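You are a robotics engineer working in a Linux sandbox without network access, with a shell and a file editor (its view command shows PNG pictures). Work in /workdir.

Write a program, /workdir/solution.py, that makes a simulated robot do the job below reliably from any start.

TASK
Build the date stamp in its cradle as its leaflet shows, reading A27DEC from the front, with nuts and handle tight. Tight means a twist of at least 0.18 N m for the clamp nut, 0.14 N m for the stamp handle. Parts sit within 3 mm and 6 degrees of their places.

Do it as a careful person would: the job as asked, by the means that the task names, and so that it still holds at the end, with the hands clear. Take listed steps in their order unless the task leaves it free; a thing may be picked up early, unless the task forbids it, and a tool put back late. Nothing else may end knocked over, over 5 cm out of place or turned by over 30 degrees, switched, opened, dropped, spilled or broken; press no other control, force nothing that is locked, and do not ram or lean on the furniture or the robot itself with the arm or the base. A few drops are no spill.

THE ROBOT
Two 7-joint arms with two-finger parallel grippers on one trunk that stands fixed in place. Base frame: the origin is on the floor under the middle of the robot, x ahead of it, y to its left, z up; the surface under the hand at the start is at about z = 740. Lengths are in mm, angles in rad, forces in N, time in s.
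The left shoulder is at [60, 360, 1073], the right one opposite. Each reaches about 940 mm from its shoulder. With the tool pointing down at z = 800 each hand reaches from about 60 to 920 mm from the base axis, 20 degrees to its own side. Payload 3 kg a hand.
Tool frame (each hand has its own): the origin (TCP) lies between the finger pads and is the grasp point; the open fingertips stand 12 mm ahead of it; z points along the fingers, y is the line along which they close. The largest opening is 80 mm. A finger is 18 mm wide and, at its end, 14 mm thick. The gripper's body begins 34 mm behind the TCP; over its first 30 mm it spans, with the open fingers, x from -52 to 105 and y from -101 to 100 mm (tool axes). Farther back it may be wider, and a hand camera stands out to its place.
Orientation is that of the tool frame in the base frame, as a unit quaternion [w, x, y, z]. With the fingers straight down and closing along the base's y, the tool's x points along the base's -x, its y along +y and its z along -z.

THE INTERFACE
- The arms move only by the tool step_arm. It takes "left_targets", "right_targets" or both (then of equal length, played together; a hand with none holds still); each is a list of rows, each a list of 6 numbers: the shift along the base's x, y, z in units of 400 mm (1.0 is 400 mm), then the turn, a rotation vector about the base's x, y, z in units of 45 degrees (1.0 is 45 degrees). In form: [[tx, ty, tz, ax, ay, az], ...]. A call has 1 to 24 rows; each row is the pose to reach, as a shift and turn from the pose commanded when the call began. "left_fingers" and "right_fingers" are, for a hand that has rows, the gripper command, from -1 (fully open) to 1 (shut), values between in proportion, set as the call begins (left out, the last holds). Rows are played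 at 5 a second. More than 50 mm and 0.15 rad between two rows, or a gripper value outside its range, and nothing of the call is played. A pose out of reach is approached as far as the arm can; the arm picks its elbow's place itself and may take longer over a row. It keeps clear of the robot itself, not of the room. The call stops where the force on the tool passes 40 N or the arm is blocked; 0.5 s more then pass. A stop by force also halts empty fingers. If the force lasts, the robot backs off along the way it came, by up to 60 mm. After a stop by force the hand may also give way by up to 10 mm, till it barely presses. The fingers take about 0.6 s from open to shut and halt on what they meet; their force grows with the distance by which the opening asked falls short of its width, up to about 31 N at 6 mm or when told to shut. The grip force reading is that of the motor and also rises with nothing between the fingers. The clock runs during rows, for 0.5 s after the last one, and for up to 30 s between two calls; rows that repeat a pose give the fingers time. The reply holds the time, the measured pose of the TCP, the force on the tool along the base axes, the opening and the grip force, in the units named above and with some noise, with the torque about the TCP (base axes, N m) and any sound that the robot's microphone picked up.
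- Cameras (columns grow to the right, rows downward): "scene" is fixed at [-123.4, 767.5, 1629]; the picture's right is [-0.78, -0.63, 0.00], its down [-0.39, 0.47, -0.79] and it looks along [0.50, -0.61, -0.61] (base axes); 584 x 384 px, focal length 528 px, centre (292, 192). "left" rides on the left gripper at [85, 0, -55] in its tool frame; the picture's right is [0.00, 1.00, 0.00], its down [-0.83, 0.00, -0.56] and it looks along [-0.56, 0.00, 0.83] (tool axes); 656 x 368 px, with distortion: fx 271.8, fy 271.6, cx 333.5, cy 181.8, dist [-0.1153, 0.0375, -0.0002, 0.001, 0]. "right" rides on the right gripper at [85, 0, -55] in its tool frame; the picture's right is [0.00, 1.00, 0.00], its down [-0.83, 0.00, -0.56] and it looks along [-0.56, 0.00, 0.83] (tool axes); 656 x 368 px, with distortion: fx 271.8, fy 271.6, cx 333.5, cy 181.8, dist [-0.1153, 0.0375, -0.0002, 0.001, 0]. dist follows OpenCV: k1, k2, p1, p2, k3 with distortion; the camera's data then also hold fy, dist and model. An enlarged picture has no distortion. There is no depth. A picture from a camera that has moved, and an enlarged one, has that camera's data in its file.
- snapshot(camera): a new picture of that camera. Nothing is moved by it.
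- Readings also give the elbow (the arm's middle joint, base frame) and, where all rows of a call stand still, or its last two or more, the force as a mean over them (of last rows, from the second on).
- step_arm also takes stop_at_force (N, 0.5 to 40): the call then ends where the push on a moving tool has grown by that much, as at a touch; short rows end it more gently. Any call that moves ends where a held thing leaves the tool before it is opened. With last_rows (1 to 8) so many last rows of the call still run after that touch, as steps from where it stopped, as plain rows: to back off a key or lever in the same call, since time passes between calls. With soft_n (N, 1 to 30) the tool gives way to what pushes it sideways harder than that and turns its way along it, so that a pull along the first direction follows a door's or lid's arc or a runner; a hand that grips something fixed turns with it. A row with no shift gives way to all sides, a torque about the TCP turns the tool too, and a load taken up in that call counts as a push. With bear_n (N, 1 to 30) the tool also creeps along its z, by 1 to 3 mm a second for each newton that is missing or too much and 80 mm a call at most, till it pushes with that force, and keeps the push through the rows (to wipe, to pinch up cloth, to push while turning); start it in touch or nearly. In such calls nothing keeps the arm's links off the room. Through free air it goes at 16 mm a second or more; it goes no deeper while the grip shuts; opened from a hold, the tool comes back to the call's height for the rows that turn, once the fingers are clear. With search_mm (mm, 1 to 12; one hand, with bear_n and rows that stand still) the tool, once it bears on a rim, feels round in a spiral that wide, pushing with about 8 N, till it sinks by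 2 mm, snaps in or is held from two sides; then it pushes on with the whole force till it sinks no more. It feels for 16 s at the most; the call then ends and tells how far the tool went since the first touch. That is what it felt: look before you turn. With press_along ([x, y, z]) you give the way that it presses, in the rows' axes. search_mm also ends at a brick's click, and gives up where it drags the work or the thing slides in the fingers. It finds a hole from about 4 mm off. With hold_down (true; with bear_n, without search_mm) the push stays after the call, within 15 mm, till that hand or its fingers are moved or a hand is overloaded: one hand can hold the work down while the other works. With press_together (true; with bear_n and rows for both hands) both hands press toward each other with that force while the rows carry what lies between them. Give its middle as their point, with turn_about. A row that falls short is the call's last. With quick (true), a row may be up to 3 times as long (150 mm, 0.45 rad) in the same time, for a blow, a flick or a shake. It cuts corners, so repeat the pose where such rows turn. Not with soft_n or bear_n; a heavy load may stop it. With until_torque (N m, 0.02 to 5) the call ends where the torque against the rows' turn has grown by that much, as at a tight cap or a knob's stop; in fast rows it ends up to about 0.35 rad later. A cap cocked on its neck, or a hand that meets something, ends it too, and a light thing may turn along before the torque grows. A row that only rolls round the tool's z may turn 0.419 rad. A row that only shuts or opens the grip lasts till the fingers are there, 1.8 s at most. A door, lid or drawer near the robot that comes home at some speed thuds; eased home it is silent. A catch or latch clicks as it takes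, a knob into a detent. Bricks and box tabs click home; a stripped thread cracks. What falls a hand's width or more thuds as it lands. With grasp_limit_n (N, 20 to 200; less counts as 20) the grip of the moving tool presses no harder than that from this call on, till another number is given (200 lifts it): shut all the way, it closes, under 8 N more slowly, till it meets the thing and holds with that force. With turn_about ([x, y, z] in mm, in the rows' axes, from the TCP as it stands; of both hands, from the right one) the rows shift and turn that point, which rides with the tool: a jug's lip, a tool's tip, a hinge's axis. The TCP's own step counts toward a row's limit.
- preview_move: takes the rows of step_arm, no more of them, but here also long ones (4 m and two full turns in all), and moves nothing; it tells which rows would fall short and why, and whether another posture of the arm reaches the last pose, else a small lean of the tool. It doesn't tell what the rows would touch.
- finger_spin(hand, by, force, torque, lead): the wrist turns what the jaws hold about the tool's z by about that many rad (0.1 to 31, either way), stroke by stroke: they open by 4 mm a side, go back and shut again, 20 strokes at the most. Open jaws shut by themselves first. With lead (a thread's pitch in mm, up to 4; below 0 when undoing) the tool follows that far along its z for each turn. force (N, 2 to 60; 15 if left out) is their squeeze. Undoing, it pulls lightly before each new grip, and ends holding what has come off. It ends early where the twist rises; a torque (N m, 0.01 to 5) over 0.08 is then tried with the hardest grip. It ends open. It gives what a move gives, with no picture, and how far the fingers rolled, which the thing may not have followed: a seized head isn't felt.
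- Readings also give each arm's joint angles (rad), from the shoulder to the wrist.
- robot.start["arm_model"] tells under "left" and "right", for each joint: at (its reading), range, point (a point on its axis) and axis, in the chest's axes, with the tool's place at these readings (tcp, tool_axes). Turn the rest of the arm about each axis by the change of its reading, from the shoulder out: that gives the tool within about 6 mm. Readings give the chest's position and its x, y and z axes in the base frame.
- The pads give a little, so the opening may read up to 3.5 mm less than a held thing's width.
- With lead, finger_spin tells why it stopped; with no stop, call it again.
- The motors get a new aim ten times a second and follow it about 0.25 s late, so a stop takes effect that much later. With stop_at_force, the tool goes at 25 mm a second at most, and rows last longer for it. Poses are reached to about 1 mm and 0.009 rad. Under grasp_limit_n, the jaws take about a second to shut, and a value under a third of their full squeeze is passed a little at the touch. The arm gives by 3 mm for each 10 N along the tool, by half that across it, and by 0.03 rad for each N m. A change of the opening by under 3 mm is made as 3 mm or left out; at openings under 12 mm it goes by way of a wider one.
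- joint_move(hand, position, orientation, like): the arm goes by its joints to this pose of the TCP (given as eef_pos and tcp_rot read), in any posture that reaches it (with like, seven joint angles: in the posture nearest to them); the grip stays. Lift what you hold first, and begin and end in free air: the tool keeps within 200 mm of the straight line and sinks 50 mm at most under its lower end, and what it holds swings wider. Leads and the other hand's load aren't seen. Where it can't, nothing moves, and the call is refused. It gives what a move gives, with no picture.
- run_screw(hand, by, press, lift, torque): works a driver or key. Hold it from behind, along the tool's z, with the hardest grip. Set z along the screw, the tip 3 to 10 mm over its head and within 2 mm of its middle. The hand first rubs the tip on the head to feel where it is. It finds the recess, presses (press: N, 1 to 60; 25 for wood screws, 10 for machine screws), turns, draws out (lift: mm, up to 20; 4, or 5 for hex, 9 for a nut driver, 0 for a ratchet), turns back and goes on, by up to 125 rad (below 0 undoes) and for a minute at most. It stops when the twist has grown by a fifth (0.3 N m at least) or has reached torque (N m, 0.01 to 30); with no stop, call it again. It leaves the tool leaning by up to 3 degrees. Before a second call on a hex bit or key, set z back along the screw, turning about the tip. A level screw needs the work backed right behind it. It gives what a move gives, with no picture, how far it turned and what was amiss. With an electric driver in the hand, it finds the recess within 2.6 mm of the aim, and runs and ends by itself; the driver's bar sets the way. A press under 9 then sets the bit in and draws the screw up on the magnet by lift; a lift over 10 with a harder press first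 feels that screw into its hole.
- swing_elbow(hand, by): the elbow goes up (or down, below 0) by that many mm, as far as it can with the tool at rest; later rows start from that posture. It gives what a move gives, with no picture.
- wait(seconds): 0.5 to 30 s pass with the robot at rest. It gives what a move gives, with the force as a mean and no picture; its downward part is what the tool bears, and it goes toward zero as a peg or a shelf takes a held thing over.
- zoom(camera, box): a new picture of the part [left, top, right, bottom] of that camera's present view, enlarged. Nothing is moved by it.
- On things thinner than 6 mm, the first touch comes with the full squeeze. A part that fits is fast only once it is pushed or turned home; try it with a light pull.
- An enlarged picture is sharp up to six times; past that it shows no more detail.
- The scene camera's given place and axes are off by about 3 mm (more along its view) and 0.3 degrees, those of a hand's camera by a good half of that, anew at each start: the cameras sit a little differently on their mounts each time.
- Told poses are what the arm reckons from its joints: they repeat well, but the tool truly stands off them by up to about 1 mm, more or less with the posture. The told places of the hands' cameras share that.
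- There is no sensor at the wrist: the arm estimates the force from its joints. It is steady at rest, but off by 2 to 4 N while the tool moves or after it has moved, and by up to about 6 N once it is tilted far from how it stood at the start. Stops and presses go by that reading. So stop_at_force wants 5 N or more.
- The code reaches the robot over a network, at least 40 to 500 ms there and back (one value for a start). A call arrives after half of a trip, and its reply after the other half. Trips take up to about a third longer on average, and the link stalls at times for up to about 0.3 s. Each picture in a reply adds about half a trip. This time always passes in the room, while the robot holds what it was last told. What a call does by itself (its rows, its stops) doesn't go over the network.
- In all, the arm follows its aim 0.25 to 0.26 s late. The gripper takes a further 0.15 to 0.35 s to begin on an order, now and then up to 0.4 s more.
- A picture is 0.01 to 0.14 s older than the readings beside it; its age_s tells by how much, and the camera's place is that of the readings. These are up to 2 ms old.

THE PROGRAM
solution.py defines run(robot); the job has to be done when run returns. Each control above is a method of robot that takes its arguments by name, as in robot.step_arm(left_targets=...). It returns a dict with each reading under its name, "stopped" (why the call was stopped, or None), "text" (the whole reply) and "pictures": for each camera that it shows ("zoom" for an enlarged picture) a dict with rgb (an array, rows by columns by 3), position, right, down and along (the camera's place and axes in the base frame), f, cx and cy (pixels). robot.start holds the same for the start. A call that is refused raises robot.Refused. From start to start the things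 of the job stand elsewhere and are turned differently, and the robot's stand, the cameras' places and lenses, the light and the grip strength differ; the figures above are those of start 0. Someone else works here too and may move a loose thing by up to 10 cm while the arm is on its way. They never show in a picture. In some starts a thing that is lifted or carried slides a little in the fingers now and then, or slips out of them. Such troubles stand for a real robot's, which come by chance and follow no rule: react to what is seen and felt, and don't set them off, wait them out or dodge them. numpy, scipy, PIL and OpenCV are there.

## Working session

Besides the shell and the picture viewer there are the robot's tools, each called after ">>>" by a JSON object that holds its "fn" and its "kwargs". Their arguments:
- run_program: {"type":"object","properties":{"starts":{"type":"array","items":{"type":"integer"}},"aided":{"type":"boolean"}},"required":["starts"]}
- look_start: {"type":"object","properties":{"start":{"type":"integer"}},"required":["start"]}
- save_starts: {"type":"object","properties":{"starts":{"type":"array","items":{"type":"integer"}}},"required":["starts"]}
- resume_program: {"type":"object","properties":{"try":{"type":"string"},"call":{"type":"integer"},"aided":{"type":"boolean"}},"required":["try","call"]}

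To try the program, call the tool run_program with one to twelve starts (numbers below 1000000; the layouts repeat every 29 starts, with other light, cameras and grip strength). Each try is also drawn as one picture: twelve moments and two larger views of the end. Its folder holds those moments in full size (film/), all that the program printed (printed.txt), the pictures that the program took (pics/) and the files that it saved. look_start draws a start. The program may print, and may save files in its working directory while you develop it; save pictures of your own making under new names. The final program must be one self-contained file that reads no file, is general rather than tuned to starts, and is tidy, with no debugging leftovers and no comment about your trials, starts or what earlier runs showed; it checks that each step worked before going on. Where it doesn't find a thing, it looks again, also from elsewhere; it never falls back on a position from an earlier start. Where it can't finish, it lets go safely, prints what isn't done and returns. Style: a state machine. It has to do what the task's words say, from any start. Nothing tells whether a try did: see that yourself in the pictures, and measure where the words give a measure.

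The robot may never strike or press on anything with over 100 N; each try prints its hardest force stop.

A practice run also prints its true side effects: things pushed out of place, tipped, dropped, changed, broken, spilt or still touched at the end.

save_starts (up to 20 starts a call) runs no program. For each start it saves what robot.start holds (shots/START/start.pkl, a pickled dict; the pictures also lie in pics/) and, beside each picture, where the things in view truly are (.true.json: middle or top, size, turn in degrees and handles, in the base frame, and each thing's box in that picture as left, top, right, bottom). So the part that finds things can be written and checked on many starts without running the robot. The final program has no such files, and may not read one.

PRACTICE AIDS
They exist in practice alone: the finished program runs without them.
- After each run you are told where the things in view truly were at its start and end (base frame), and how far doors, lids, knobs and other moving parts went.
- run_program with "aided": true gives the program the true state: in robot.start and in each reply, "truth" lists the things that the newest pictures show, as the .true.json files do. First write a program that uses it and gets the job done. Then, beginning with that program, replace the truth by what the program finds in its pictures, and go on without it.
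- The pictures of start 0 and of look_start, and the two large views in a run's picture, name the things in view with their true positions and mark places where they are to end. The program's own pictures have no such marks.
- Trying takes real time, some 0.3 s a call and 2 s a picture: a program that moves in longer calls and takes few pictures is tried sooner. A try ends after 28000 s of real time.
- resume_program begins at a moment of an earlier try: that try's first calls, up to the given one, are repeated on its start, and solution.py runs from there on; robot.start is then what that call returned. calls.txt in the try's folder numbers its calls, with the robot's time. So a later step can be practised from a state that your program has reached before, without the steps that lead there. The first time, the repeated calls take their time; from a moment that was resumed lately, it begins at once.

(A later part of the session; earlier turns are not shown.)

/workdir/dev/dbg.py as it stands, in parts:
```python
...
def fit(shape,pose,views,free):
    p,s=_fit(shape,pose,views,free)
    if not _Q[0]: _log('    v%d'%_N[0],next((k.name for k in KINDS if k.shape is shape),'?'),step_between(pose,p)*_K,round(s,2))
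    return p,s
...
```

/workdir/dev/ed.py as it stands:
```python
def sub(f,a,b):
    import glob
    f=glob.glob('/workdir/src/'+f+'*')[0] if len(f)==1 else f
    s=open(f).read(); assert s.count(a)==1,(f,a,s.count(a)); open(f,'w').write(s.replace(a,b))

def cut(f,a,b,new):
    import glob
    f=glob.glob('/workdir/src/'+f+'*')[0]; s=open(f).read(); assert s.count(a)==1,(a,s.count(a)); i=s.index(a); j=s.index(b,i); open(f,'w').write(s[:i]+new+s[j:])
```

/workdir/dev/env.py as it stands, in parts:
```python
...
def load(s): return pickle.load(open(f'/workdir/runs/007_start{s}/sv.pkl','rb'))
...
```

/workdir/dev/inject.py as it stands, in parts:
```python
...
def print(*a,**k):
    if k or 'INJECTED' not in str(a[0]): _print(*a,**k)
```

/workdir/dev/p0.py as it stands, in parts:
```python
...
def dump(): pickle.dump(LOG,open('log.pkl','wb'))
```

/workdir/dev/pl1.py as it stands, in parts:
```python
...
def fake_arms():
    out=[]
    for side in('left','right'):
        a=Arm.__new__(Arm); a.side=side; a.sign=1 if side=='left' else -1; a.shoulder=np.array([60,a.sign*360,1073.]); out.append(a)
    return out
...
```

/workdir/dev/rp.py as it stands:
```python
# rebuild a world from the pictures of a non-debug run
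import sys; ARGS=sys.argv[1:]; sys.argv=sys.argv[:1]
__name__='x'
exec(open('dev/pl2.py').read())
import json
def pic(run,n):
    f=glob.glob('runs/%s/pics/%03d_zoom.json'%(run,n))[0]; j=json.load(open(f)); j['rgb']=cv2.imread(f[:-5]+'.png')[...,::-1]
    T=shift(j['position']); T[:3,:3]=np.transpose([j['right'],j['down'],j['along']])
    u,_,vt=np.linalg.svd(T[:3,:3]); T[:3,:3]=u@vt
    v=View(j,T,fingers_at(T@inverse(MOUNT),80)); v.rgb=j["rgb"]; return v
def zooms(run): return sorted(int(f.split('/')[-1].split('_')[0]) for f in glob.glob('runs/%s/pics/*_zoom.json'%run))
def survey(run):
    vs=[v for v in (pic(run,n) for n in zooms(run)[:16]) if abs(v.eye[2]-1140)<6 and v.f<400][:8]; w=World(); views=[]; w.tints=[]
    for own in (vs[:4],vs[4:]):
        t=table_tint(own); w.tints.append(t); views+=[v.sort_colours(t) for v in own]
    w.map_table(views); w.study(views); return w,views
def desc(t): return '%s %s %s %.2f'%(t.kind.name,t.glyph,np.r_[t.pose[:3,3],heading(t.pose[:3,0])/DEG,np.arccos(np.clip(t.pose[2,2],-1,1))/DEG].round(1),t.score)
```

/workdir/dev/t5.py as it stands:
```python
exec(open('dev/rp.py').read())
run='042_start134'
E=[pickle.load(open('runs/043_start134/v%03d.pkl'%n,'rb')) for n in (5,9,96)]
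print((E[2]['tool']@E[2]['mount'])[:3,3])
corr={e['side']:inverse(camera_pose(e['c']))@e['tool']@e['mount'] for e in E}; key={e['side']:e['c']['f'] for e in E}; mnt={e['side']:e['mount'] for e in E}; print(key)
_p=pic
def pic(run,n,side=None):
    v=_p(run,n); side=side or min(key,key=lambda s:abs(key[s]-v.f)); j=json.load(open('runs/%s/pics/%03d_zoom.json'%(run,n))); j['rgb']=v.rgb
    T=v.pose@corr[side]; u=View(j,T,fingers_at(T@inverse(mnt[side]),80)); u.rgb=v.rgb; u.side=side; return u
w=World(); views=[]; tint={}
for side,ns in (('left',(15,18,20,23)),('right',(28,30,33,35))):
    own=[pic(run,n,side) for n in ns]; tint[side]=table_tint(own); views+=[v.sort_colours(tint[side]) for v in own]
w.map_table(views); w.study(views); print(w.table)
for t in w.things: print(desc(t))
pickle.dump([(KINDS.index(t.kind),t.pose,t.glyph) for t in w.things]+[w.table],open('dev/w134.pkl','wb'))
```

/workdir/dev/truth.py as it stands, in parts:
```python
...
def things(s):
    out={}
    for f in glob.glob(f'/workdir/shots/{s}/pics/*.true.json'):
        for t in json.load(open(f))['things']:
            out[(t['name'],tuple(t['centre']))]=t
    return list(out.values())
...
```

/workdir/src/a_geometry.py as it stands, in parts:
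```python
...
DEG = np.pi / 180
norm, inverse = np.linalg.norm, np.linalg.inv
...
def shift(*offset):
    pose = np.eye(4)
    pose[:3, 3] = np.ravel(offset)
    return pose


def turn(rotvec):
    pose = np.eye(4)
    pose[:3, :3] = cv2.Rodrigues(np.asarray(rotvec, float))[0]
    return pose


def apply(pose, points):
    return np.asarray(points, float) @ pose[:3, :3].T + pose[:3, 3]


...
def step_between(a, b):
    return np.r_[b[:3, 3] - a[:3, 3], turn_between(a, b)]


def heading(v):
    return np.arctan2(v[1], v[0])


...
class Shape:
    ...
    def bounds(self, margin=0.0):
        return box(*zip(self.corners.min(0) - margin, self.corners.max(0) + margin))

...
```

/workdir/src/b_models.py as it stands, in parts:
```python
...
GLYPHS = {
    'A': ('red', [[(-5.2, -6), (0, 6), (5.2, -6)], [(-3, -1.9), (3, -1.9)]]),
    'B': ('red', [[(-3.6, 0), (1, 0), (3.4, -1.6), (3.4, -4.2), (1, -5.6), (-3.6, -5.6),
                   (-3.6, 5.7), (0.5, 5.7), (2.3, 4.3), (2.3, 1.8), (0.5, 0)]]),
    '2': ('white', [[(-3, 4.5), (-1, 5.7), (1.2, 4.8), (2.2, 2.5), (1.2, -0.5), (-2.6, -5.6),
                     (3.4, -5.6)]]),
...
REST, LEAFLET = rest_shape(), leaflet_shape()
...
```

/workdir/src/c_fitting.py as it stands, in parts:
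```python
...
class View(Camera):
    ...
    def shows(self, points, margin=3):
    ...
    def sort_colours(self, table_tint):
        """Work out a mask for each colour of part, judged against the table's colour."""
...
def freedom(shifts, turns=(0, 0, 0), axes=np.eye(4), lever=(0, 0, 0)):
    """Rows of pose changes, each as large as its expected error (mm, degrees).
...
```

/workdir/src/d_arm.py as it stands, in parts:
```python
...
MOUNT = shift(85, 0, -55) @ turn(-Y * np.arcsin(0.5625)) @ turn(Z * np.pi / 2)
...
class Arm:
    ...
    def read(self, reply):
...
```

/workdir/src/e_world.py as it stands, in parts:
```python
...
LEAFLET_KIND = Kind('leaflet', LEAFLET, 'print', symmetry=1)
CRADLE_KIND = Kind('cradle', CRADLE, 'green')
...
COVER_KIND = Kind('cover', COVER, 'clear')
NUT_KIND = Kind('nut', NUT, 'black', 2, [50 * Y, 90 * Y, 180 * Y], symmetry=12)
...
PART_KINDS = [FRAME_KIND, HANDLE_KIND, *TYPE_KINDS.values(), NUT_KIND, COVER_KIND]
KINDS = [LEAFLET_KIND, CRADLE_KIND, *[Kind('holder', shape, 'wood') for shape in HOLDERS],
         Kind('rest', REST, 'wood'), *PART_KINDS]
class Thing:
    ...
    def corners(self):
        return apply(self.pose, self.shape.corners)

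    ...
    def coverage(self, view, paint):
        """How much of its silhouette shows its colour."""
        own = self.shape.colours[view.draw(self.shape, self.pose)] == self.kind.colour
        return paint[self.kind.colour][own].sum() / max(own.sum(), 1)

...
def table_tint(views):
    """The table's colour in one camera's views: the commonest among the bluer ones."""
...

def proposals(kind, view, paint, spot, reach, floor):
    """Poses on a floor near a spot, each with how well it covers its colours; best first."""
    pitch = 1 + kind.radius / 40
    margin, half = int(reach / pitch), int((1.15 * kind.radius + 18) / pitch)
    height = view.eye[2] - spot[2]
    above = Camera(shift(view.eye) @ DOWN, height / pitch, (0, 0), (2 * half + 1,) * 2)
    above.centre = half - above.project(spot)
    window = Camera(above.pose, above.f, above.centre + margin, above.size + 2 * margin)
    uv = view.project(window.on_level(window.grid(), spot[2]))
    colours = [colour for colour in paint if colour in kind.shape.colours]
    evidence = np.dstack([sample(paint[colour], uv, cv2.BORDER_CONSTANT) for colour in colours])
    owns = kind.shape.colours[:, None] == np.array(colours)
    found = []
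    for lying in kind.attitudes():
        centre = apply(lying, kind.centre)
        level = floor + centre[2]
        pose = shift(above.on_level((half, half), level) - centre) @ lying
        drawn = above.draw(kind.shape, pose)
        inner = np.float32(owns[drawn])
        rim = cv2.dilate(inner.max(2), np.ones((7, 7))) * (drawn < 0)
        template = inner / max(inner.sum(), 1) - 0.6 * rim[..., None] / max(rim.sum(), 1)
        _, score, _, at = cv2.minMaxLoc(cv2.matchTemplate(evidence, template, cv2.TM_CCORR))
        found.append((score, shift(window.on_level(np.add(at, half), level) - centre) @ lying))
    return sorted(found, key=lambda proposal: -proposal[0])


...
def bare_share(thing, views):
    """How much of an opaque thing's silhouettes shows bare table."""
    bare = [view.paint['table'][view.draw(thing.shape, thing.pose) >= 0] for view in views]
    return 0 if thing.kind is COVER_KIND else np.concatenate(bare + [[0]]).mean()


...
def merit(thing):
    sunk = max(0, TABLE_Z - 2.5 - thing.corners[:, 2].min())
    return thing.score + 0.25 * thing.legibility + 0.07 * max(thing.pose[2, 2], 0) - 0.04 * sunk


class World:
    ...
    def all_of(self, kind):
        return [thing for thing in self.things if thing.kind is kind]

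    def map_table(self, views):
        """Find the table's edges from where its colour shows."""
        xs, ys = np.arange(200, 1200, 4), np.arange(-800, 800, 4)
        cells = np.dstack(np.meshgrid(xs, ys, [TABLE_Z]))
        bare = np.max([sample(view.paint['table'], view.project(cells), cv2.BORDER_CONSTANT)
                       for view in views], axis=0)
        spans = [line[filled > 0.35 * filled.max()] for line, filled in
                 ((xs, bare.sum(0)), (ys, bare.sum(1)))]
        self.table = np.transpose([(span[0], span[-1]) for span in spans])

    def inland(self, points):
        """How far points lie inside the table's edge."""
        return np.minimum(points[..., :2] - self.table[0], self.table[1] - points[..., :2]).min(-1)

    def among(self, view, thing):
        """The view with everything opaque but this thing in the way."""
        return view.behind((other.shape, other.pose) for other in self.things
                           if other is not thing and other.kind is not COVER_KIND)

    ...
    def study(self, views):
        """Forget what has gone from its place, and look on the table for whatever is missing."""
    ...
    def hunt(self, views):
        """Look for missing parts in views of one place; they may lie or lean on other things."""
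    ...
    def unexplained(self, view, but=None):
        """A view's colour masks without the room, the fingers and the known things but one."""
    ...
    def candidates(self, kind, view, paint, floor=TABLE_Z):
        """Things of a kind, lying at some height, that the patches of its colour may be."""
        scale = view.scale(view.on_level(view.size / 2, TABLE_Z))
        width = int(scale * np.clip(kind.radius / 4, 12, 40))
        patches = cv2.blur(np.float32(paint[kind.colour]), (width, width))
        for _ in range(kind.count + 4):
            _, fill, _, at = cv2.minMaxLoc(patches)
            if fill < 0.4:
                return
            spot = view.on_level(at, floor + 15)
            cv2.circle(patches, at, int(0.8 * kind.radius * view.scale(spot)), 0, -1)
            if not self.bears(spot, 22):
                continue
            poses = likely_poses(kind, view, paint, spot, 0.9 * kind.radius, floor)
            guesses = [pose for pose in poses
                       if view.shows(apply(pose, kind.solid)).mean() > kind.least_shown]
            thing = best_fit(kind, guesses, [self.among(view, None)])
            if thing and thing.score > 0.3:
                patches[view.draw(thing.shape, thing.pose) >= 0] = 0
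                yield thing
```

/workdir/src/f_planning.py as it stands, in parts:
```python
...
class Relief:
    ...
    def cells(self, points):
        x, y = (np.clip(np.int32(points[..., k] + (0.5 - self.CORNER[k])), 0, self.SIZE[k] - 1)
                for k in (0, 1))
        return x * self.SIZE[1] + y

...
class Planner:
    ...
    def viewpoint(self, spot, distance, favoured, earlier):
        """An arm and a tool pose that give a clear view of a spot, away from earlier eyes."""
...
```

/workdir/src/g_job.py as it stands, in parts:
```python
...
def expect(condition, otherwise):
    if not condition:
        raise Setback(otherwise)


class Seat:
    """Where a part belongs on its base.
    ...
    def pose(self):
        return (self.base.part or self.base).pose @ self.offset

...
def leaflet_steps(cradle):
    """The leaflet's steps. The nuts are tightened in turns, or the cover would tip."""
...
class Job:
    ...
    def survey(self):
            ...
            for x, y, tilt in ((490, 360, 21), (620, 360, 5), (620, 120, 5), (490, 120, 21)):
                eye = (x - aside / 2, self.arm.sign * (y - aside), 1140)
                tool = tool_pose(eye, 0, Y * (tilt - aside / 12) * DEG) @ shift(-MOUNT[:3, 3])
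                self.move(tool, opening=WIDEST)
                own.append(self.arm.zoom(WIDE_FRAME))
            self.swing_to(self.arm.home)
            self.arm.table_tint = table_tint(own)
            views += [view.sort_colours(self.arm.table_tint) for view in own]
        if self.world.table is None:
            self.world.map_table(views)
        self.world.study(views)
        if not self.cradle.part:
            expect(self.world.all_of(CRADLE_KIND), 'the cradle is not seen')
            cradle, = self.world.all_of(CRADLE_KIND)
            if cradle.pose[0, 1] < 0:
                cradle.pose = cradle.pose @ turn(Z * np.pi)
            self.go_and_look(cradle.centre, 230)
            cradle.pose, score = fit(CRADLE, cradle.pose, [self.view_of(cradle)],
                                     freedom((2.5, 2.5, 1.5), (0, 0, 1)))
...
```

View /workdir/dev/m.png

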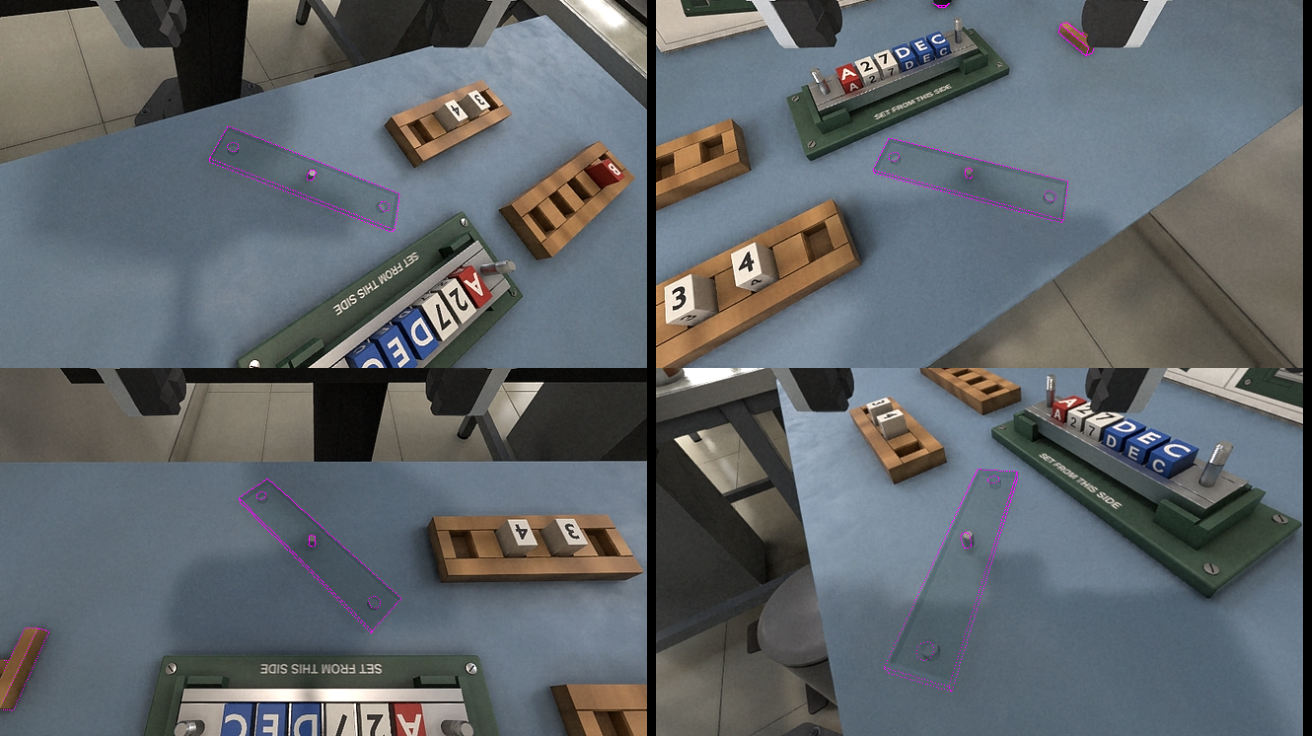

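```bash
cd /workdir && head -9 dev/t5.py > dev/t7.py && cat >> dev/t7.py <<'E'
*T,table=pickle.load(open('dev/w134.pkl','rb')); w=World(); w.table=table
for k,p,g in T: t=Thing(KINDS[k],p); t.glyph=g; w.things.append(t)
A=fake_arms(); P=Planner(w,A); cr=Seat('cradle',CRADLE_KIND); cr.part=w.all_of(CRADLE_KIND)[0]
if cr.part.pose[0,1]<0: cr.part.pose=cr.part.pose@turn(Z*np.pi)
seats=[s.seat for s in leaflet_steps(cr) if s.verb=='fit']
def put(s):
    t=next(t for t in w.all_of(s.kind) if t.glyph in (s.glyph,None) and not t.fixed); t.pose=s.pose; t.fixed=True; t.glyph=s.glyph
tint={s:table_tint([pic(run,n,s) for n in ns]) for s,ns in (('left',(15,18,20,23)),('right',(28,30,33,35)))}
def rep(n,b):
    for t in b:
        if t not in w.things: print(n,'gone',desc(t))
    for t in w.things:
        if t not in b: print(n,'new',desc(t))
def Wd(n):
    v=pic(run,n,'left'); t=table_tint([v]); s=min(tint,key=lambda s:norm((tint[s]-t)[:2]))
    return pic(run,n,s).sort_colours(tint[s])
print(tint)
for s,ns in zip(seats,((45,50),(90,),(125,),(158,193,201),(228,),(270,),(311,341,347),(382,388,426,431))):
    for n in ns:
        b=list(w.things); v=Wd(n); print(n,v.side,[(t.kind.name,t.glyph,round(float(t.coverage(v,v.paint)),2)) for t in w.things if not t.fixed and w.among(v,t).shows(apply(t.pose,t.shape.bounds(-2)),12).all()]); w.study([v]); rep(n,b)
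    put(s)
nut=w.all_of(NUT_KIND)[1]
for a in A:
    arm,tool=P.viewpoint(np.array([759.1,-187.9,748.9]),160+.6*NUT_KIND.radius,a,[]); print(arm.side,(tool@MOUNT)[:3,3])
print(Wd(470).side)
E
python3 dev/t7.py
```

```text
[ 677.72 -188.56  900.69]
{'left': 315.1, 'right': 315.1}
{'left': array([-0.23,  0.01,  4.43], dtype=float32), 'right': array([-0.24,  0.01,  4.43], dtype=float32)}
45 right [('type', '2', 0.94), ('nut', None, 0.88), ('nut', None, 0.84)]
50 right [('rest', None, 0.77), ('frame', None, 0.85)]
90 left [('type', 'A', 0.79), ('type', '2', 0.96)]
125 left [('type', '2', 0.94)]
158 left [('holder', None, 0.84), ('type', None, 0.98), ('type', 'E', 0.79)]
193 left []
201 right [('nut', None, 0.89)]
228 right [('type', 'D', 0.67)]
270 right [('type', 'C', 0.7), ('type', 'E', 0.73)]
311 right [('type', 'C', 0.6)]
341 right []
347 right []
382 left [('cover', None, 0.35)]
388 left [('cover', None, 0.32)]
426 right [('cover', None, 0.26)]
431 left [('holder', None, 0.64), ('cover', None, 0.39)]
right [ 680.46 -187.9   900.69]
right [ 680.46 -187.9   900.69]
right
```

```bash
cd /workdir && sed -n '1,/^def Wd/p' dev/t6.py > dev/t8.py && cat >> dev/t8.py <<'E'
cover=w.all_of(COVER_KIND)[0]; w.things.remove(cover); base=list(w.things)
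vs=[Wd(n) for n in (404,410,417)]
for v in vs: print([(t.kind.name,t.glyph,round(float(t.coverage(v,v.paint)),2)) for t in w.things if not t.fixed and w.among(v,t).shows(apply(t.pose,t.shape.bounds(-2)),12).all()])
for miss in [t for t in base if not t.fixed and t.kind in PART_KINDS]:
    w.things=[t for t in base if t is not miss]+[cover]; b=list(w.things); w.hunt(vs); print('missing',desc(miss)); rep('  hunt',b)
E
python3 dev/t8.py;  awk '$1>=345 && $1<=428 {printf "%s:%s:%s ", $1,$2,$4}' runs/042_start134/calls.txt; echo;  awk '$4=="zoom" && p=="zoom" {printf "%s:%.1f ", $1,$2-t} {t=$2;p=$4}' runs/042_start134/calls.txt
```

```text
[ 677.72 -188.56  900.69]
{'left': 315.1, 'right': 315.1}
[('holder', None, 0.69)]
[]
[]
missing handle None [ 773.7 -358.4  751.5  -44.3   83.7] 0.00
missing type B [643.8 228.  740.  -88.9   0. ] 0.00
  hunt new type None [ 618.2  225.4  771.6 -114.2   90.5] 0.65
missing type 3 [506.9 129.  740.  -89.4   0. ] 0.00
  hunt new type 3 [499.9 119.  758.6 -77.8   4.2] 0.41
missing type 4 [507.8  88.4 740.  -89.6   0. ] 0.00
  hunt new type 4 [503.   84.8 759.8 -90.7   8.1] 0.41
missing nut None [ 722.1 -304.2  740.    -0.2    0. ] 0.00
missing nut None [ 759.7 -188.4  740.    15.4    0. ] 0.00
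345:613.8:zoom 346:616.5:joint_move 347:618.1:step_arm 348:618.4:zoom 349:623.0:step_arm 350:625.5:step_arm 351:627.7:step_arm 352:629.4:step_arm 353:631.6:step_arm 354:633.6:step_arm 355:635.0:step_arm 356:636.8:joint_move 357:638.6:joint_move 358:640.2:step_arm 359:640.5:zoom 360:643.0:joint_move 361:645.0:joint_move 362:647.0:joint_move 363:649.0:joint_move 364:650.5:step_arm 365:650.9:zoom 366:653.2:joint_move 367:655.1:joint_move 368:657.0:joint_move 369:659.0:joint_move 370:660.6:step_arm 371:660.9:zoom 372:667.2:joint_move 373:669.1:joint_move 374:671.1:joint_move 375:672.7:joint_move 376:674.3:step_arm 377:676.5:joint_move 378:678.6:joint_move 379:680.3:step_arm 380:680.6:zoom 381:681.2:zoom 382:683.2:joint_move 383:685.0:joint_move 384:686.6:step_arm 385:687.0:zoom 386:687.5:zoom 387:690.8:joint_move 388:692.5:joint_move 389:694.2:joint_move 390:695.8:joint_move 391:697.4:step_arm 392:699.8:joint_move 393:701.7:joint_move 394:703.6:joint_move 395:705.2:step_arm 396:705.5:zoom 397:709.9:step_arm 398:712.4:step_arm 399:714.5:step_arm 400:716.3:step_arm 401:716.6:zoom 402:718.9:joint_move 403:720.3:joint_move 404:721.6:joint_move 405:722.8:step_arm 406:723.1:zoom 407:724.0:zoom 408:726.4:step_arm 409:729.4:step_arm 410:731.4:step_arm 411:733.3:step_arm 412:733.6:zoom 413:734.2:zoom 414:736.8:joint_move 415:738.8:joint_move 416:740.7:joint_move 417:742.3:step_arm 418:744.4:joint_move 419:746.9:joint_move 420:748.5:joint_move 421:750.8:step_arm 422:751.1:zoom 423:751.6:zoom 424:755.0:step_arm 425:758.1:step_arm 426:759.8:joint_move 427:762.2:step_arm 428:762.5:zoom 
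7:0.6 11:0.5 37:0.6 41:0.6 62:0.6 73:0.5 92:0.7 98:0.7 103:0.5 121:0.8 127:0.6 132:0.5 163:0.6 170:0.6 184:0.8 190:0.7 195:0.5 218:0.7 224:0.6 234:0.6 257:0.7 263:0.7 272:0.5 300:0.6 306:0.6 328:0.7 334:0.7 339:0.6 345:0.5 381:0.6 386:0.5 407:0.9 413:0.6 423:0.5 429:0.5 435:0.6 448:1.4 455:0.6 463:0.5 468:0.5 475:0.5 487:1.3 492:0.5 499:0.6 505:0.5 517:0.5 538:1.3 545:0.6 551:0.6 559:0.6 569:0.6 582:1.1 588:0.6 595:0.6 603:0.5 611:0.5 623:1.2 628:0.6 636:0.6 648:0.5 654:0.6 674:1.3 681:0.6 687:0.6 696:0.6 703:0.5 715:1.2 722:0.5 729:0.5 741:0.5 754:0.5 770:1.3 775:0.6 
```

```bash
cd /workdir && head -9 dev/t5.py > dev/t9.py && cat >> dev/t9.py <<'E'
rg=np.random.default_rng(1); c0=dict(corr); ALL=list(KINDS); KINDS[:]=ALL[:1]
for it in range(8):
    for s in corr: corr[s]=c0[s]@shift(rg.normal(0,.2,3))@turn(rg.normal(0,.06,3)*DEG)
    w=World(); views=[]; tint={}
    for side,ns in (('left',(15,18,20,23)),('right',(28,30,33,35))):
        own=[pic(run,n,side) for n in ns]; tint[side]=table_tint(own); views+=[v.sort_colours(tint[side]) for v in own]
    w.map_table(views)
    if it<3:
      for k,v in enumerate(views):
        p=w.unexplained(v)
        for t in w.candidates(LEAFLET_KIND,v,p): print('    ',k,desc(t),'cov %.2f bare %.2f worth %.2f'%(t.coverage(v,p),bare_share(t,views),merit(t)+.7*t.coverage(v,p)))
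    w.study(views); print(desc(w.things[0]))
E
python3 dev/t9.py; grep -h "new leaflet" runs/04*/trace.txt runs/03[89]*/trace.txt | head -40
```

```text
[ 677.72 -188.56  900.69]
{'left': 315.1, 'right': 315.1}
     0 leaflet None [677.8  79.3 740.2  89.8   0. ] 0.58 cov 0.91 bare 0.53 worth 1.28
     0 leaflet None [680.7  79.9 739.9  91.    0. ] 0.64 cov 0.88 bare 0.53 worth 1.32
     0 leaflet None [794.3 -26.3 739.9 -14.8   0. ] 0.41 cov 0.63 bare 0.48 worth 0.93
     1 leaflet None [739.1 165.9 739.8 -44.3   0. ] 0.30 cov 0.43 bare 0.65 worth 0.67
     1 leaflet None [613.6  85.4 739.9 -89.9   0. ] 0.63 cov 0.87 bare 0.54 worth 1.31
     2 leaflet None [672.3  48.7 740.1  90.2   0. ] 0.40 cov 0.90 bare 0.53 worth 1.10
     2 leaflet None [672.4  87.  739.9  90.2   0. ] 0.45 cov 0.88 bare 0.54 worth 1.13
     2 leaflet None [819.3 -56.4 740.7 -94.8   0. ] 0.82 cov 0.96 bare 0.02 worth 1.57
     2 leaflet None [820.  -52.3 739.8 -94.7   0. ] 0.85 cov 0.96 bare 0.02 worth 1.60
     2 leaflet None [820.5 -51.  739.3 -94.8   0. ] 0.87 cov 0.96 bare 0.02 worth 1.61
     3 leaflet None [612.   30.2 739.6 -90.9   0. ] 0.50 cov 0.88 bare 0.51 worth 1.18
     3 leaflet None [681.4  74.4 740.1  91.1   0. ] 0.56 cov 0.76 bare 0.53 worth 1.16
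     3 leaflet None [ 805.  -183.9  740.     0.8    0. ] 0.44 cov 0.82 bare 0.41 worth 1.08
     3 leaflet None [612.6  99.4 739.9 -90.7   0. ] 0.47 cov 0.84 bare 0.54 worth 1.12
     4 leaflet None [ 594.3 -184.   739.8  -89.7    0. ] 0.57 cov 0.68 bare 0.60 worth 1.12
     4 leaflet None [ 594.7 -191.8  739.5  -89.6    0. ] 0.55 cov 0.68 bare 0.61 worth 1.10
     5 leaflet None [ 593.2 -228.6  740.   -89.6    0. ] 0.47 cov 0.59 bare 0.64 worth 0.95
     5 leaflet None [ 792.5   67.1  740.1 -153.6    0. ] 0.47 cov 1.00 bare 0.42 worth 1.24
     5 leaflet None [ 471.9 -152.2  740.   138.3    0. ] 0.33 cov 0.68 bare 0.53 worth 0.88
     6 leaflet None [ 592.5 -184.2  739.5  -89.7    0. ] 0.49 cov 0.68 bare 0.61 worth 1.04
     6 leaflet None [607.6  23.3 740.3 -91.6   0. ] 0.49 cov 0.89 bare 0.51 worth 1.18
     6 leaflet None [ 815.5 -188.1  740.1    2.6    0. ] 0.31 cov 0.60 bare 0.41 worth 0.80
     7 leaflet None [ 593.9 -182.8  739.8  -89.8    0. ] 0.52 cov 0.70 bare 0.60 worth 1.08
     7 leaflet None [610.3  72.1 740.  -90.7   0. ] 0.61 cov 0.90 bare 0.53 worth 1.31
     7 leaflet None [ 807.2  166.9  740.  -161.1    0. ] 0.40 cov 0.44 bare 0.49 worth 0.78
     7 leaflet None [ 594.3 -194.   739.8  -89.7    0. ] 0.53 cov 0.69 bare 0.61 worth 1.08
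     7 leaflet None [609.9  22.9 740.1 -90.9   0. ] 0.55 cov 0.90 bare 0.51 worth 1.25
leaflet None [820.1 -50.7 740.  -94.8   0. ] 0.87
     0 leaflet None [676.9  78.7 740.2  89.9   0. ] 0.57 cov 0.91 bare 0.53 worth 1.28
     0 leaflet None [679.8  79.5 739.9  91.1   0. ] 0.64 cov 0.88 bare 0.53 worth 1.32
     0 leaflet None [ 617.1 -152.9  740.    71.2    0. ] 0.36 cov 0.36 bare 0.60 worth 0.68
     1 leaflet None [738.2 165.  739.8 -44.3   0. ] 0.30 cov 0.43 bare 0.65 worth 0.68
     1 leaflet None [612.6  84.7 739.9 -89.9   0. ] 0.63 cov 0.87 bare 0.53 worth 1.31
     2 leaflet None [674.5  45.5 740.2  91.7   0. ] 0.37 cov 0.88 bare 0.53 worth 1.06
     2 leaflet None [671.2  86.4 739.9  90.2   0. ] 0.45 cov 0.88 bare 0.54 worth 1.13
     2 leaflet None [818.2 -57.3 740.7 -94.7   0. ] 0.83 cov 0.96 bare 0.02 worth 1.57
     2 leaflet None [819.5 -51.4 739.  -94.7   0. ] 0.86 cov 0.96 bare 0.02 worth 1.61
     3 leaflet None [611.   29.6 739.7 -90.9   0. ] 0.50 cov 0.88 bare 0.51 worth 1.18
     3 leaflet None [680.3  73.8 740.1  91.2   0. ] 0.56 cov 0.78 bare 0.53 worth 1.18
     3 leaflet None [611.5  99.  739.9 -90.7   0. ] 0.46 cov 0.83 bare 0.54 worth 1.11
     4 leaflet None [ 594.5 -189.   740.   -89.7    0. ] 0.59 cov 0.68 bare 0.61 worth 1.14
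     4 leaflet None [ 594.7 -196.2  740.   -89.7    0. ] 0.54 cov 0.68 bare 0.61 worth 1.08
     5 leaflet None [ 593.2 -228.1  740.   -89.6    0. ] 0.47 cov 0.59 bare 0.64 worth 0.95
     5 leaflet None [ 796.5 -119.6  740.    74.8    0. ] 0.34 cov 0.29 bare 0.69 worth 0.61
     5 leaflet None [1013.9  -70.6  740.    82.4    0. ] 0.50 cov 0.88 bare 0.04 worth 1.19
     5 leaflet None [ 471.8 -151.4  740.   138.3    0. ] 0.35 cov 0.69 bare 0.53 worth 0.90
     6 leaflet None [ 592.6 -183.7  739.5  -89.7    0. ] 0.49 cov 0.68 bare 0.61 worth 1.04
     6 leaflet None [607.8  29.2 739.7 -91.6   0. ] 0.46 cov 0.89 bare 0.51 worth 1.16
     6 leaflet None [ 815.3 -187.7  739.9    2.6    0. ] 0.33 cov 0.61 bare 0.41 worth 0.82
     6 leaflet None [1042.9  117.4  740.   167.3    0. ] 0.74 cov 0.97 bare 0.06 worth 1.49
     7 leaflet None [ 593.9 -182.1  739.8  -89.8    0. ] 0.52 cov 0.70 bare 0.60 worth 1.08
     7 leaflet None [610.3  59.  740.2 -90.8   0. ] 0.54 cov 0.89 bare 0.52 worth 1.24
     7 leaflet None [ 808.6  163.   740.1 -159.9    0. ] 0.38 cov 0.33 bare 0.50 worth 0.68
     7 leaflet None [ 594.5 -192.2  740.1   90.4    0. ] 0.52 cov 0.23 bare 0.77 worth 0.75
leaflet None [819.  -50.9 740.  -94.7   0. ] 0.86
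     0 leaflet None [676.9  78.4 740.2  89.8   0. ] 0.57 cov 0.91 bare 0.53 worth 1.28
     0 leaflet None [679.8  79.1 739.9  91.    0. ] 0.64 cov 0.88 bare 0.53 worth 1.32
     0 leaflet None [794.1 -25.1 739.9 -15.9   0. ] 0.41 cov 0.56 bare 0.49 worth 0.88
     1 leaflet None [612.6  84.5 739.9 -89.9   0. ] 0.63 cov 0.87 bare 0.53 worth 1.31
     2 leaflet None [674.6  45.6 740.2  91.7   0. ] 0.37 cov 0.88 bare 0.52 worth 1.06
     2 leaflet None [612.3  86.5 739.9 -90.    0. ] 0.43 cov 0.87 bare 0.54 worth 1.11
     2 leaflet None [1019.9 -214.5  739.8   13.1    0. ] 0.72 cov 1.00 bare 0.07 worth 1.49
     3 leaflet None [611.   29.7 739.8 -90.9   0. ] 0.47 cov 0.88 bare 0.51 worth 1.15
     3 leaflet None [680.4  74.7 740.1  91.1   0. ] 0.56 cov 0.78 bare 0.53 worth 1.18
     3 leaflet None [ 804.2 -184.9  740.1    0.8    0. ] 0.44 cov 0.82 bare 0.41 worth 1.08
     3 leaflet None [611.7  98.5 739.9 -90.7   0. ] 0.46 cov 0.84 bare 0.54 worth 1.12
     4 leaflet None [ 593.2 -183.2  739.8  -89.7    0. ] 0.57 cov 0.68 bare 0.60 worth 1.12
     4 leaflet None [ 593.6 -191.6  739.5  -89.7    0. ] 0.55 cov 0.68 bare 0.61 worth 1.10
     5 leaflet None [ 592.  -227.8  740.   -89.6    0. ] 0.47 cov 0.59 bare 0.64 worth 0.95
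     5 leaflet None [ 798.8   39.   740.1 -160.6    0. ] 0.40 cov 1.00 bare 0.41 worth 1.17
     5 leaflet None [ 470.5 -150.9  739.9  138.3    0. ] 0.38 cov 0.68 bare 0.53 worth 0.93
     6 leaflet None [ 591.5 -183.4  739.5  -89.7    0. ] 0.49 cov 0.68 bare 0.61 worth 1.04
     6 leaflet None [606.5  24.  740.3 -91.6   0. ] 0.48 cov 0.89 bare 0.51 worth 1.18
     6 leaflet None [ 814.4 -187.5  740.1    2.5    0. ] 0.31 cov 0.60 bare 0.41 worth 0.81
     7 leaflet None [ 592.7 -182.   739.8  -89.8    0. ] 0.53 cov 0.70 bare 0.60 worth 1.09
     7 leaflet None [609.2  72.9 740.  -90.8   0. ] 0.61 cov 0.90 bare 0.53 worth 1.31
     7 leaflet None [ 806.3  167.8  740.  -161.1    0. ] 0.39 cov 0.43 bare 0.49 worth 0.76
     7 leaflet None [ 593.3 -192.   740.1   90.4    0. ] 0.52 cov 0.23 bare 0.76 worth 0.75
leaflet None [1019.7 -214.3  740.    13.1    0. ] 0.72
leaflet None [1023.  -221.7  740.    12.1    0. ] 0.70
leaflet None [1023.1 -220.2  740.    11.9    0. ] 0.70
leaflet None [820.1 -52.3 740.  -94.7   0. ] 0.87
leaflet None [819.1 -52.9 740.  -94.6   0. ] 0.85
leaflet None [819.4 -52.  740.  -94.7   0. ] 0.84
    v12 new leaflet None [810.9 -35.4 740.  -90.    0. ] 0.86
    v12 new leaflet None [817.1 -55.7 740.  -94.6   0. ] 0.85
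    v12 new leaflet None [867.1 -76.9 740.  -92.4   0. ] 0.89
    v12 new leaflet None [928.4 -65.5 740.  -89.1   0. ] 0.84
    v12 new leaflet None [836.3  25.5 740.  -85.6   0. ] 0.77
    v12 new leaflet None [876.7 -24.5 740.  -81.6   0. ] 0.84
    v12 new leaflet None [802.9  55.7 740.  -86.4   0. ] 0.87
    v12 new leaflet None [ 804.7 -105.   740.   -78.8    0. ] 0.83
    v12 new leaflet None [918.2   7.3 740.  -88.3   0. ] 0.83
    v12 new leaflet None [745.5  93.5 740.  -94.9   0. ] 0.91
    v12 new leaflet None [818.3 -52.8 740.  -94.8   0. ] 0.82
    v12 new leaflet None [902.  -16.  740.  -96.8   0. ] 0.85
    v12 new leaflet None [924.7 -68.1 740.  -89.3   0. ] 0.89
    v12 new leaflet None [876.1 -23.1 740.  -81.6   0. ] 0.83
    v12 new leaflet None [ 803.1 -106.1  740.   -78.9    0. ] 0.79
    v12 new leaflet None [ 808.7 -123.5  740.   -95.8    0. ] 0.92
    v12 new leaflet None [915.3  52.7 740.  -90.2   0. ] 0.86
    v12 new leaflet None [ 867.3 -148.1  740.   -92.     0. ] 0.85
    v12 new leaflet None [880.5  23.6 740.  -96.9   0. ] 0.86
    v12 new leaflet None [818.7 -53.4 740.  -94.8   0. ] 0.83
    v12 new leaflet None [865.8 -79.2 740.  -91.3   0. ] 0.9
    v12 new leaflet None [ 739.1 -116.5  740.   -82.2    0. ] 0.9
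    v12 new leaflet None [839.   29.  740.  -85.8   0. ] 0.9
    v12 new leaflet None [811.1 -56.3 740.  -88.9   0. ] 0.8
    v12 new leaflet None [810.3 -23.5 740.  -89.9   0. ] 0.83
```

```bash
cd /workdir && grep -n "print'\|least_shown\|LEAFLET\|vague" src/*.py; sed -n '/def sort_colours/,/return self/p' src/c_fitting.py; sed -n '/^def fit(/,$p' src/c_fitting.py; cat dev/truth.py; ls -d runs/0[2-4]*_start* | wc -l; nproc
```

```text
src/a_geometry.py:179:        modelled = (self.colours[p1] != 'vague') & (self.colours[p2] != 'vague')
src/b_models.py:76:                  (box((-5, 5), (-6.5, 6.5), (0, 1.1)), 'vague')], spacing=0.9)
src/b_models.py:109:    return Shape([(wedge((0, 0), (28, 50), (28, 0)), 'print'),
src/b_models.py:110:                  (wedge((28, 0), (28, 50), (148, 265), (193, 0)), 'vague')], spacing=6)
src/b_models.py:128:    return Shape([(tip((-0.3, 3)), 'vague'), (tip((3, 9.45)), 'black'),
src/b_models.py:130:                  (box((-11.5, 11.5), (12, 28), (-40, -21)), 'vague')], spacing=0.6)
src/b_models.py:136:REST, LEAFLET = rest_shape(), leaflet_shape()
src/c_fitting.py:101:            'table': table, 'print': ~table, 'black': black, 'white': grey & (light > -0.6),
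src/e_world.py:12:        self.solid = np.vstack([points for points, paint in shape.pieces if paint != 'vague'])
src/e_world.py:14:        self.least_shown = 0.4 if shape is LEAFLET else 0.8
src/e_world.py:31:LEAFLET_KIND = Kind('leaflet', LEAFLET, 'print', symmetry=1)
src/e_world.py:40:KINDS = [LEAFLET_KIND, CRADLE_KIND, *[Kind('holder', shape, 'wood') for shape in HOLDERS],
src/e_world.py:48:        self.fixed = kind in (LEAFLET_KIND, CRADLE_KIND)
src/e_world.py:249:                     if bare_share(thing, views) < (0.12 if kind is LEAFLET_KIND else 0.6)]
src/e_world.py:348:                       if view.shows(apply(pose, kind.solid)).mean() > kind.least_shown]
    def sort_colours(self, table_tint):
        """Work out a mask for each colour of part, judged against the table's colour."""
        alike = norm(self.tints[..., :2] - table_tint[:2], axis=2) < 0.1
        if alike.mean() > 0.1:
            table_tint = np.median(self.tints[alike][::7], axis=0)
        warm, green, light = cv2.split(self.tints - np.float32(table_tint))
        table = (abs(warm + 0.03) < 0.16) & (abs(green) < 0.09) & (light > -0.9)
        light = light - local_mean(light, table, 25)
        grey = (warm > 0.13) & (warm < 0.6) & (green < 0.09)
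        dark = (light < -0.8) & (warm > -0.25) & (warm < 0.6) & (green < 0.09)
        black = dark | grey & (light < -0.3)
        self.paint = {
            'table': table, 'print': ~table, 'black': black, 'white': grey & (light > -0.6),
            'green': (green > 0.09) & (warm < 0.6), 'blue': warm < -0.25,
            'red': (warm > 0.55) & (green < -0.1), 'wood': (warm > 0.6) & (green > -0.1),
            'brass': (warm > 0.8) & (green > 0.08), 'rubber': (light < -0.5) & (warm > 0)}
        span = np.clip(14 * self.scale(self.on_level(self.size / 2, TABLE_Z)), 8, 60)
        teal, clear = green - 0.15 * warm - 0.1 * light, 0
        for ground, weight in (('table', 1), ('green', 0.4)):
            mask = cv2.erode(np.float32(self.paint[ground]), np.ones((5, 5)))
            excess = local_mean(teal, mask, 1.2) - local_mean(teal, mask, span)
            clear += weight * mask * np.clip(excess / 0.025, -1, 1)
        self.paint['clear'] = clear
        return self
def fit(shape, pose, views, free):
    """The best pose near a guess, and its support."""
    found = refine(shape, search(shape, pose, views, free), views, free, prior=pose)
    return found, support(shape, found, views)


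import json,glob,pickle
def things(s):
    out={}
    for f in glob.glob(f'/workdir/shots/{s}/pics/*.true.json'):
        for t in json.load(open(f))['things']:
            out[(t['name'],tuple(t['centre']))]=t
    return list(out.values())
if __name__=='__main__':
    for s in range(29):
        d=pickle.load(open(f'/workdir/shots/{s}/start.pkl','rb'))
        print('start',s,d['left_eef_pos'],d['left_tcp_rot'],d['right_eef_pos'],d['right_tcp_rot'],d['chest position'])
        for t in sorted(things(s),key=lambda t:t['name']):
            print('   ',t['name'],t['centre'],t['size'],t['yaw'],t['tilt'],t['foot_top_z'])
111
2
```

```bash
cd /workdir && cp -r src dev/src_v2 && python3 - <<'E'
exec(open('dev/ed.py').read())
sub('e',"        self.least_shown = 0.4 if shape is LEAFLET else 0.8\n","")
sub('e',"if view.shows(apply(pose, kind.solid)).mean() > kind.least_shown]","if view.shows(apply(pose, kind.solid)).mean() > 0.8]")
sub('e',"""guesses = [pose for pose in poses
                       if view.shows(apply(pose, kind.solid)).mean() > 0.8]""","guesses = [pose for pose in poses if view.shows(apply(pose, kind.solid)).mean() > 0.8]")
sub('e',"if bare_share(thing, views) < (0.12 if kind is LEAFLET_KIND else 0.6)]","if bare_share(thing, views) < 0.6]")
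sub('e',"def proposals(kind,",'''def leaflet_place(cells, bare):
    """Where on a map of the bare table the leaflet, facing the robot, leaves its footprint."""
    row, column = np.array(bare.shape) // 2
    around = cells[row - 70:row + 71, column - 70:column + 71] - cells[row, column]
    found = []
    for yaw in np.arange(-150, -29, 1.5) * DEG:
        along, back, _ = np.moveaxis(apply(turn(-Z * yaw), around), -1, 0)
        outside = np.maximum(abs(along) - LEAFLET.corners[:, 0].max(), -back)
        under, rim = (outside < 0) & (back < 60), (abs(outside - 15) < 15) & (back < 30)
        template = rim / rim.sum() - under / under.sum()
        _, score, _, at = cv2.minMaxLoc(cv2.filter2D(np.float32(bare), -1, template))
        found.append((score, shift(cells[at[::-1]]) @ turn(Z * yaw)))
    return max(found, key=lambda one: one[0])[1]


def proposals(kind,''')
sub('e','''"""Find the table's edges from where its colour shows."""''','''"""Find the table's edges from where its colour shows, and the leaflet from where not."""''')
sub('e',"""        self.table = np.transpose([(span[0], span[-1]) for span in spans])
""","""        self.table = np.transpose([(span[0], span[-1]) for span in spans])
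        guess = leaflet_place(cells, np.maximum(bare, self.inland(cells) < 0))
        pose, score = fit(LEAFLET, guess, views, freedom((3, 5, 0), (0, 0, 0.8)))
        if score > 0.3:
            self.things.append(Thing(LEAFLET_KIND, pose, score))
""")
sub('g',"""        if self.world.table is None:
            self.world.map_table(views)
""","""        if not self.world.things:
            self.world.map_table(views)
            expect(self.world.things, 'the leaflet is not seen')
""")
E
cat > dev/t10.py <<'E'
exec(open('dev/rp.py').read())
import collections,os
out=collections.defaultdict(list)
_lp=leaflet_place; G=[None]
def leaflet_place(*a): G[0]=_lp(*a); return G[0]
for d in sorted(glob.glob('runs/0[2-4]*_start*')):
    run=d[5:]; s=int(run.split('start')[1])
    vs=[v for v in (pic(run,n) for n in zooms(run)[:16]) if abs(v.eye[2]-1140)<6 and v.f<400][:8]
    if len(vs)<8: continue
    w=World(); views=[]
    for own in (vs[:4],vs[4:]): t=table_tint(own); views+=[v.sort_colours(t) for v in own]
    t0=time.time(); w.map_table(views); dt=time.time()-t0
    if not w.things: print(run,'NONE'); continue
    t=w.things[0]; out[s%29].append(np.r_[t.pose[:2,3],heading(t.pose[:3,0])/DEG,t.score,(step_between(G[0],t.pose)*K)[[0,1,5]],bare_share(t,views)])
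for s in sorted(out):
    a=np.array(out[s]); tr=[(t['centre'],t['yaw']) for t in true_things(s) if 'leaflet' in t['name']]
    m=np.median(a,0)
    print(s,len(a),m[:3].round(),'ptp',np.ptp(a[:,:3],axis=0).round(1),'min score %.2f'%a[:,3].min(),'moved',abs(a[:,4:7]).max(0).round(1),'bare %.2f'%a[:,7].max(),tr and (apply(inverse(shift(*m[:2],740)@turn(Z*m[2]*DEG)),np.array(tr[0][0],float)).round(),tr[0][1]))
print(dt)
E
python3 dev/t10.py
```

```text
0 3 [802. -98. -79.] ptp [0.2 0.9 0.2] min score 0.63 moved [2.4 2.4 0.5] bare 0.02 []
1 2 [918.   8. -89.] ptp [0.  1.7 0.3] min score 0.55 moved [1.7 1.2 0.3] bare 0.02 []
2 1 [802. -69. -92.] ptp [0. 0. 0.] min score 0.78 moved [2.3 1.3 0.6] bare 0.02 []
3 1 [866. -95. -88.] ptp [0. 0. 0.] min score 0.81 moved [2.4 1.4 0.5] bare 0.01 []
4 1 [870. -40. -95.] ptp [0. 0. 0.] min score 0.81 moved [2.4 0.5 0.1] bare 0.02 []
5 2 [911.  54. -99.] ptp [2.  4.6 0.7] min score 0.54 moved [1.7 0.7 0.6] bare 0.03 []
6 2 [ 807. -123.  -96.] ptp [0.1 0.1 0. ] min score 0.82 moved [3.4 1.1 0.2] bare 0.02 []
7 2 [802.   4. -81.] ptp [2.6 0.4 0.1] min score 0.66 moved [1.  0.3 0.5] bare 0.03 []
8 2 [913.  57. -90.] ptp [0.8 0.4 0.1] min score 0.58 moved [3.2 2.7 0.3] bare 0.03 []
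9 3 [811. -54. -89.] ptp [10.9  1.9  0.6] min score 0.60 moved [3.6 2.  1.4] bare 0.02 []
10 4 [809. -27. -90.] ptp [1.2 3.1 0.6] min score 0.52 moved [3.  2.7 0.5] bare 0.03 []
11 2 [878. -45. -93.] ptp [1.5 2.1 0. ] min score 0.78 moved [2.5 1.7 0.1] bare 0.01 []
12 2 [791. -53. -84.] ptp [1.  0.8 0.6] min score 0.69 moved [1.7 1.4 0.4] bare 0.02 []
13 2 [ 865. -148.  -92.] ptp [0.9 0.6 0.3] min score 0.77 moved [1.5 4.5 0.5] bare 0.02 []
14 1 [757.  41. -95.] ptp [0. 0. 0.] min score 0.61 moved [1.4 0.8 0.2] bare 0.03 []
15 2 [815. -77. -89.] ptp [0.5 3.1 0.4] min score 0.63 moved [1.2 3.1 0.7] bare 0.02 []
16 2 [878.  27. -97.] ptp [1.4 0.1 0.1] min score 0.69 moved [3.  0.7 0.6] bare 0.02 []
17 2 [744.  95. -95.] ptp [3.3 1.4 0.1] min score 0.68 moved [1.9 2.1 0.5] bare 0.03 []
18 6 [817. -53. -95.] ptp [4.3 4.6 0.2] min score 0.52 moved [3.4 2.1 0.3] bare 0.02 []
19 2 [866. -77. -91.] ptp [1.  0.1 0.2] min score 0.58 moved [2.3 2.6 0.5] bare 0.02 []
20 1 [ 836. -161.  -91.] ptp [0. 0. 0.] min score 0.65 moved [0.4 1.4 0.8] bare 0.03 []
21 2 [902.  -8. -97.] ptp [0.8 0.2 0.6] min score 0.63 moved [1.9 4.1 0.7] bare 0.03 []
22 2 [ 738. -113.  -82.] ptp [0.3 0.  0.1] min score 0.66 moved [2.  1.1 0.4] bare 0.03 []
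23 2 [878. -17. -94.] ptp [1.3 2.5 0.1] min score 0.81 moved [2.9 1.6 0.6] bare 0.02 []
24 1 [865. -72. -93.] ptp [0. 0. 0.] min score 0.66 moved [0.6 0.2 0.4] bare 0.02 []
25 2 [925. -56. -89.] ptp [3.4 1.1 0. ] min score 0.57 moved [5.1 4.4 0.6] bare 0.03 []
26 2 [834.  27. -86.] ptp [3.8 1.3 0.1] min score 0.50 moved [3.4 1.6 0.3] bare 0.03 []
27 2 [876. -25. -81.] ptp [0.2 1.  0. ] min score 0.79 moved [4.  1.2 0.4] bare 0.03 []
28 1 [803.  51. -87.] ptp [0. 0. 0.] min score 0.75 moved [0.7 0.9 0.3] bare 0.02 []
0.4664645195007324
```

```bash
cd /workdir && cat > dev/t11.py <<'E'
exec(open('dev/rp.py').read())
k=int(ARGS[0]); res={}
for d in sorted(glob.glob('runs/0[2-4]*_start*'))[k::2]:
    run=d[5:]; s=int(run.split('start')[1])
    vs=[v for v in (pic(run,n) for n in zooms(run)[:16]) if abs(v.eye[2]-1140)<6 and v.f<400][:8]
    if len(vs)<8: continue
    w,views=survey(run)
    res[run]=[(KINDS.index(t.kind),t.pose,t.glyph,t.score) for t in w.things]
    pickle.dump(res,open('dev/surv%d.pkl'%k,'wb'))
E
export OMP_NUM_THREADS=1 OPENBLAS_NUM_THREADS=1; (python3 dev/t11.py 0 & python3 dev/t11.py 1; wait); cat > dev/t12.py <<'E'
exec(open('dev/rp.py').read())
res={**pickle.load(open('dev/surv0.pkl','rb')),**pickle.load(open('dev/surv1.pkl','rb'))}; print(len(res))
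for run,T in sorted(res.items()):
    s=int(run.split('start')[1])%29; tr=true_things(s); txt=[]
    for i,k in enumerate(KINDS):
        n=sum(t[0]==i for t in T)
        if n<k.count: txt.append('missing %s %s'%(k.name,k.colour))
    for t in tr:
        g=GL.get(t['name'][:-5]); c=[(norm(apply(p,KINDS[i].shape.middle)[:2]-t['centre'][:2]),gl,sc) for i,p,gl,sc in T if t['name'].endswith(KINDS[i].name) and (not g or GLYPHS[g][0]==KINDS[i].colour)]
        if not c: continue
        d,gl,sc=min(c,key=lambda x:x[0])
        if d>(22 if 'cover' in t['name'] else 14) or (g and gl and gl!=g): txt.append('%s off %.0f %s %.2f'%(t['name'],d,gl,sc))
    if txt: print(run,s,txt)
E
python3 dev/t12.py
```

```text
Still running in the background as job /tmp/bash_jobs.1000/9626e1d54c97 (pid 6907).
```

```bash
cat /tmp/bash_jobs.1000/9626e1d54c97/stdout /tmp/bash_jobs.1000/9626e1d54c97/stderr | cut -c1-200
```

```text
59
036_start69 11 ['letter d type off 2 C 0.81']
040_start97 10 ['clear cover off 100 None 0.66']
042_start132 16 ['letter b type off 15 B 0.76']
042_start135 19 ['letter b type off 17 B 0.66']
```

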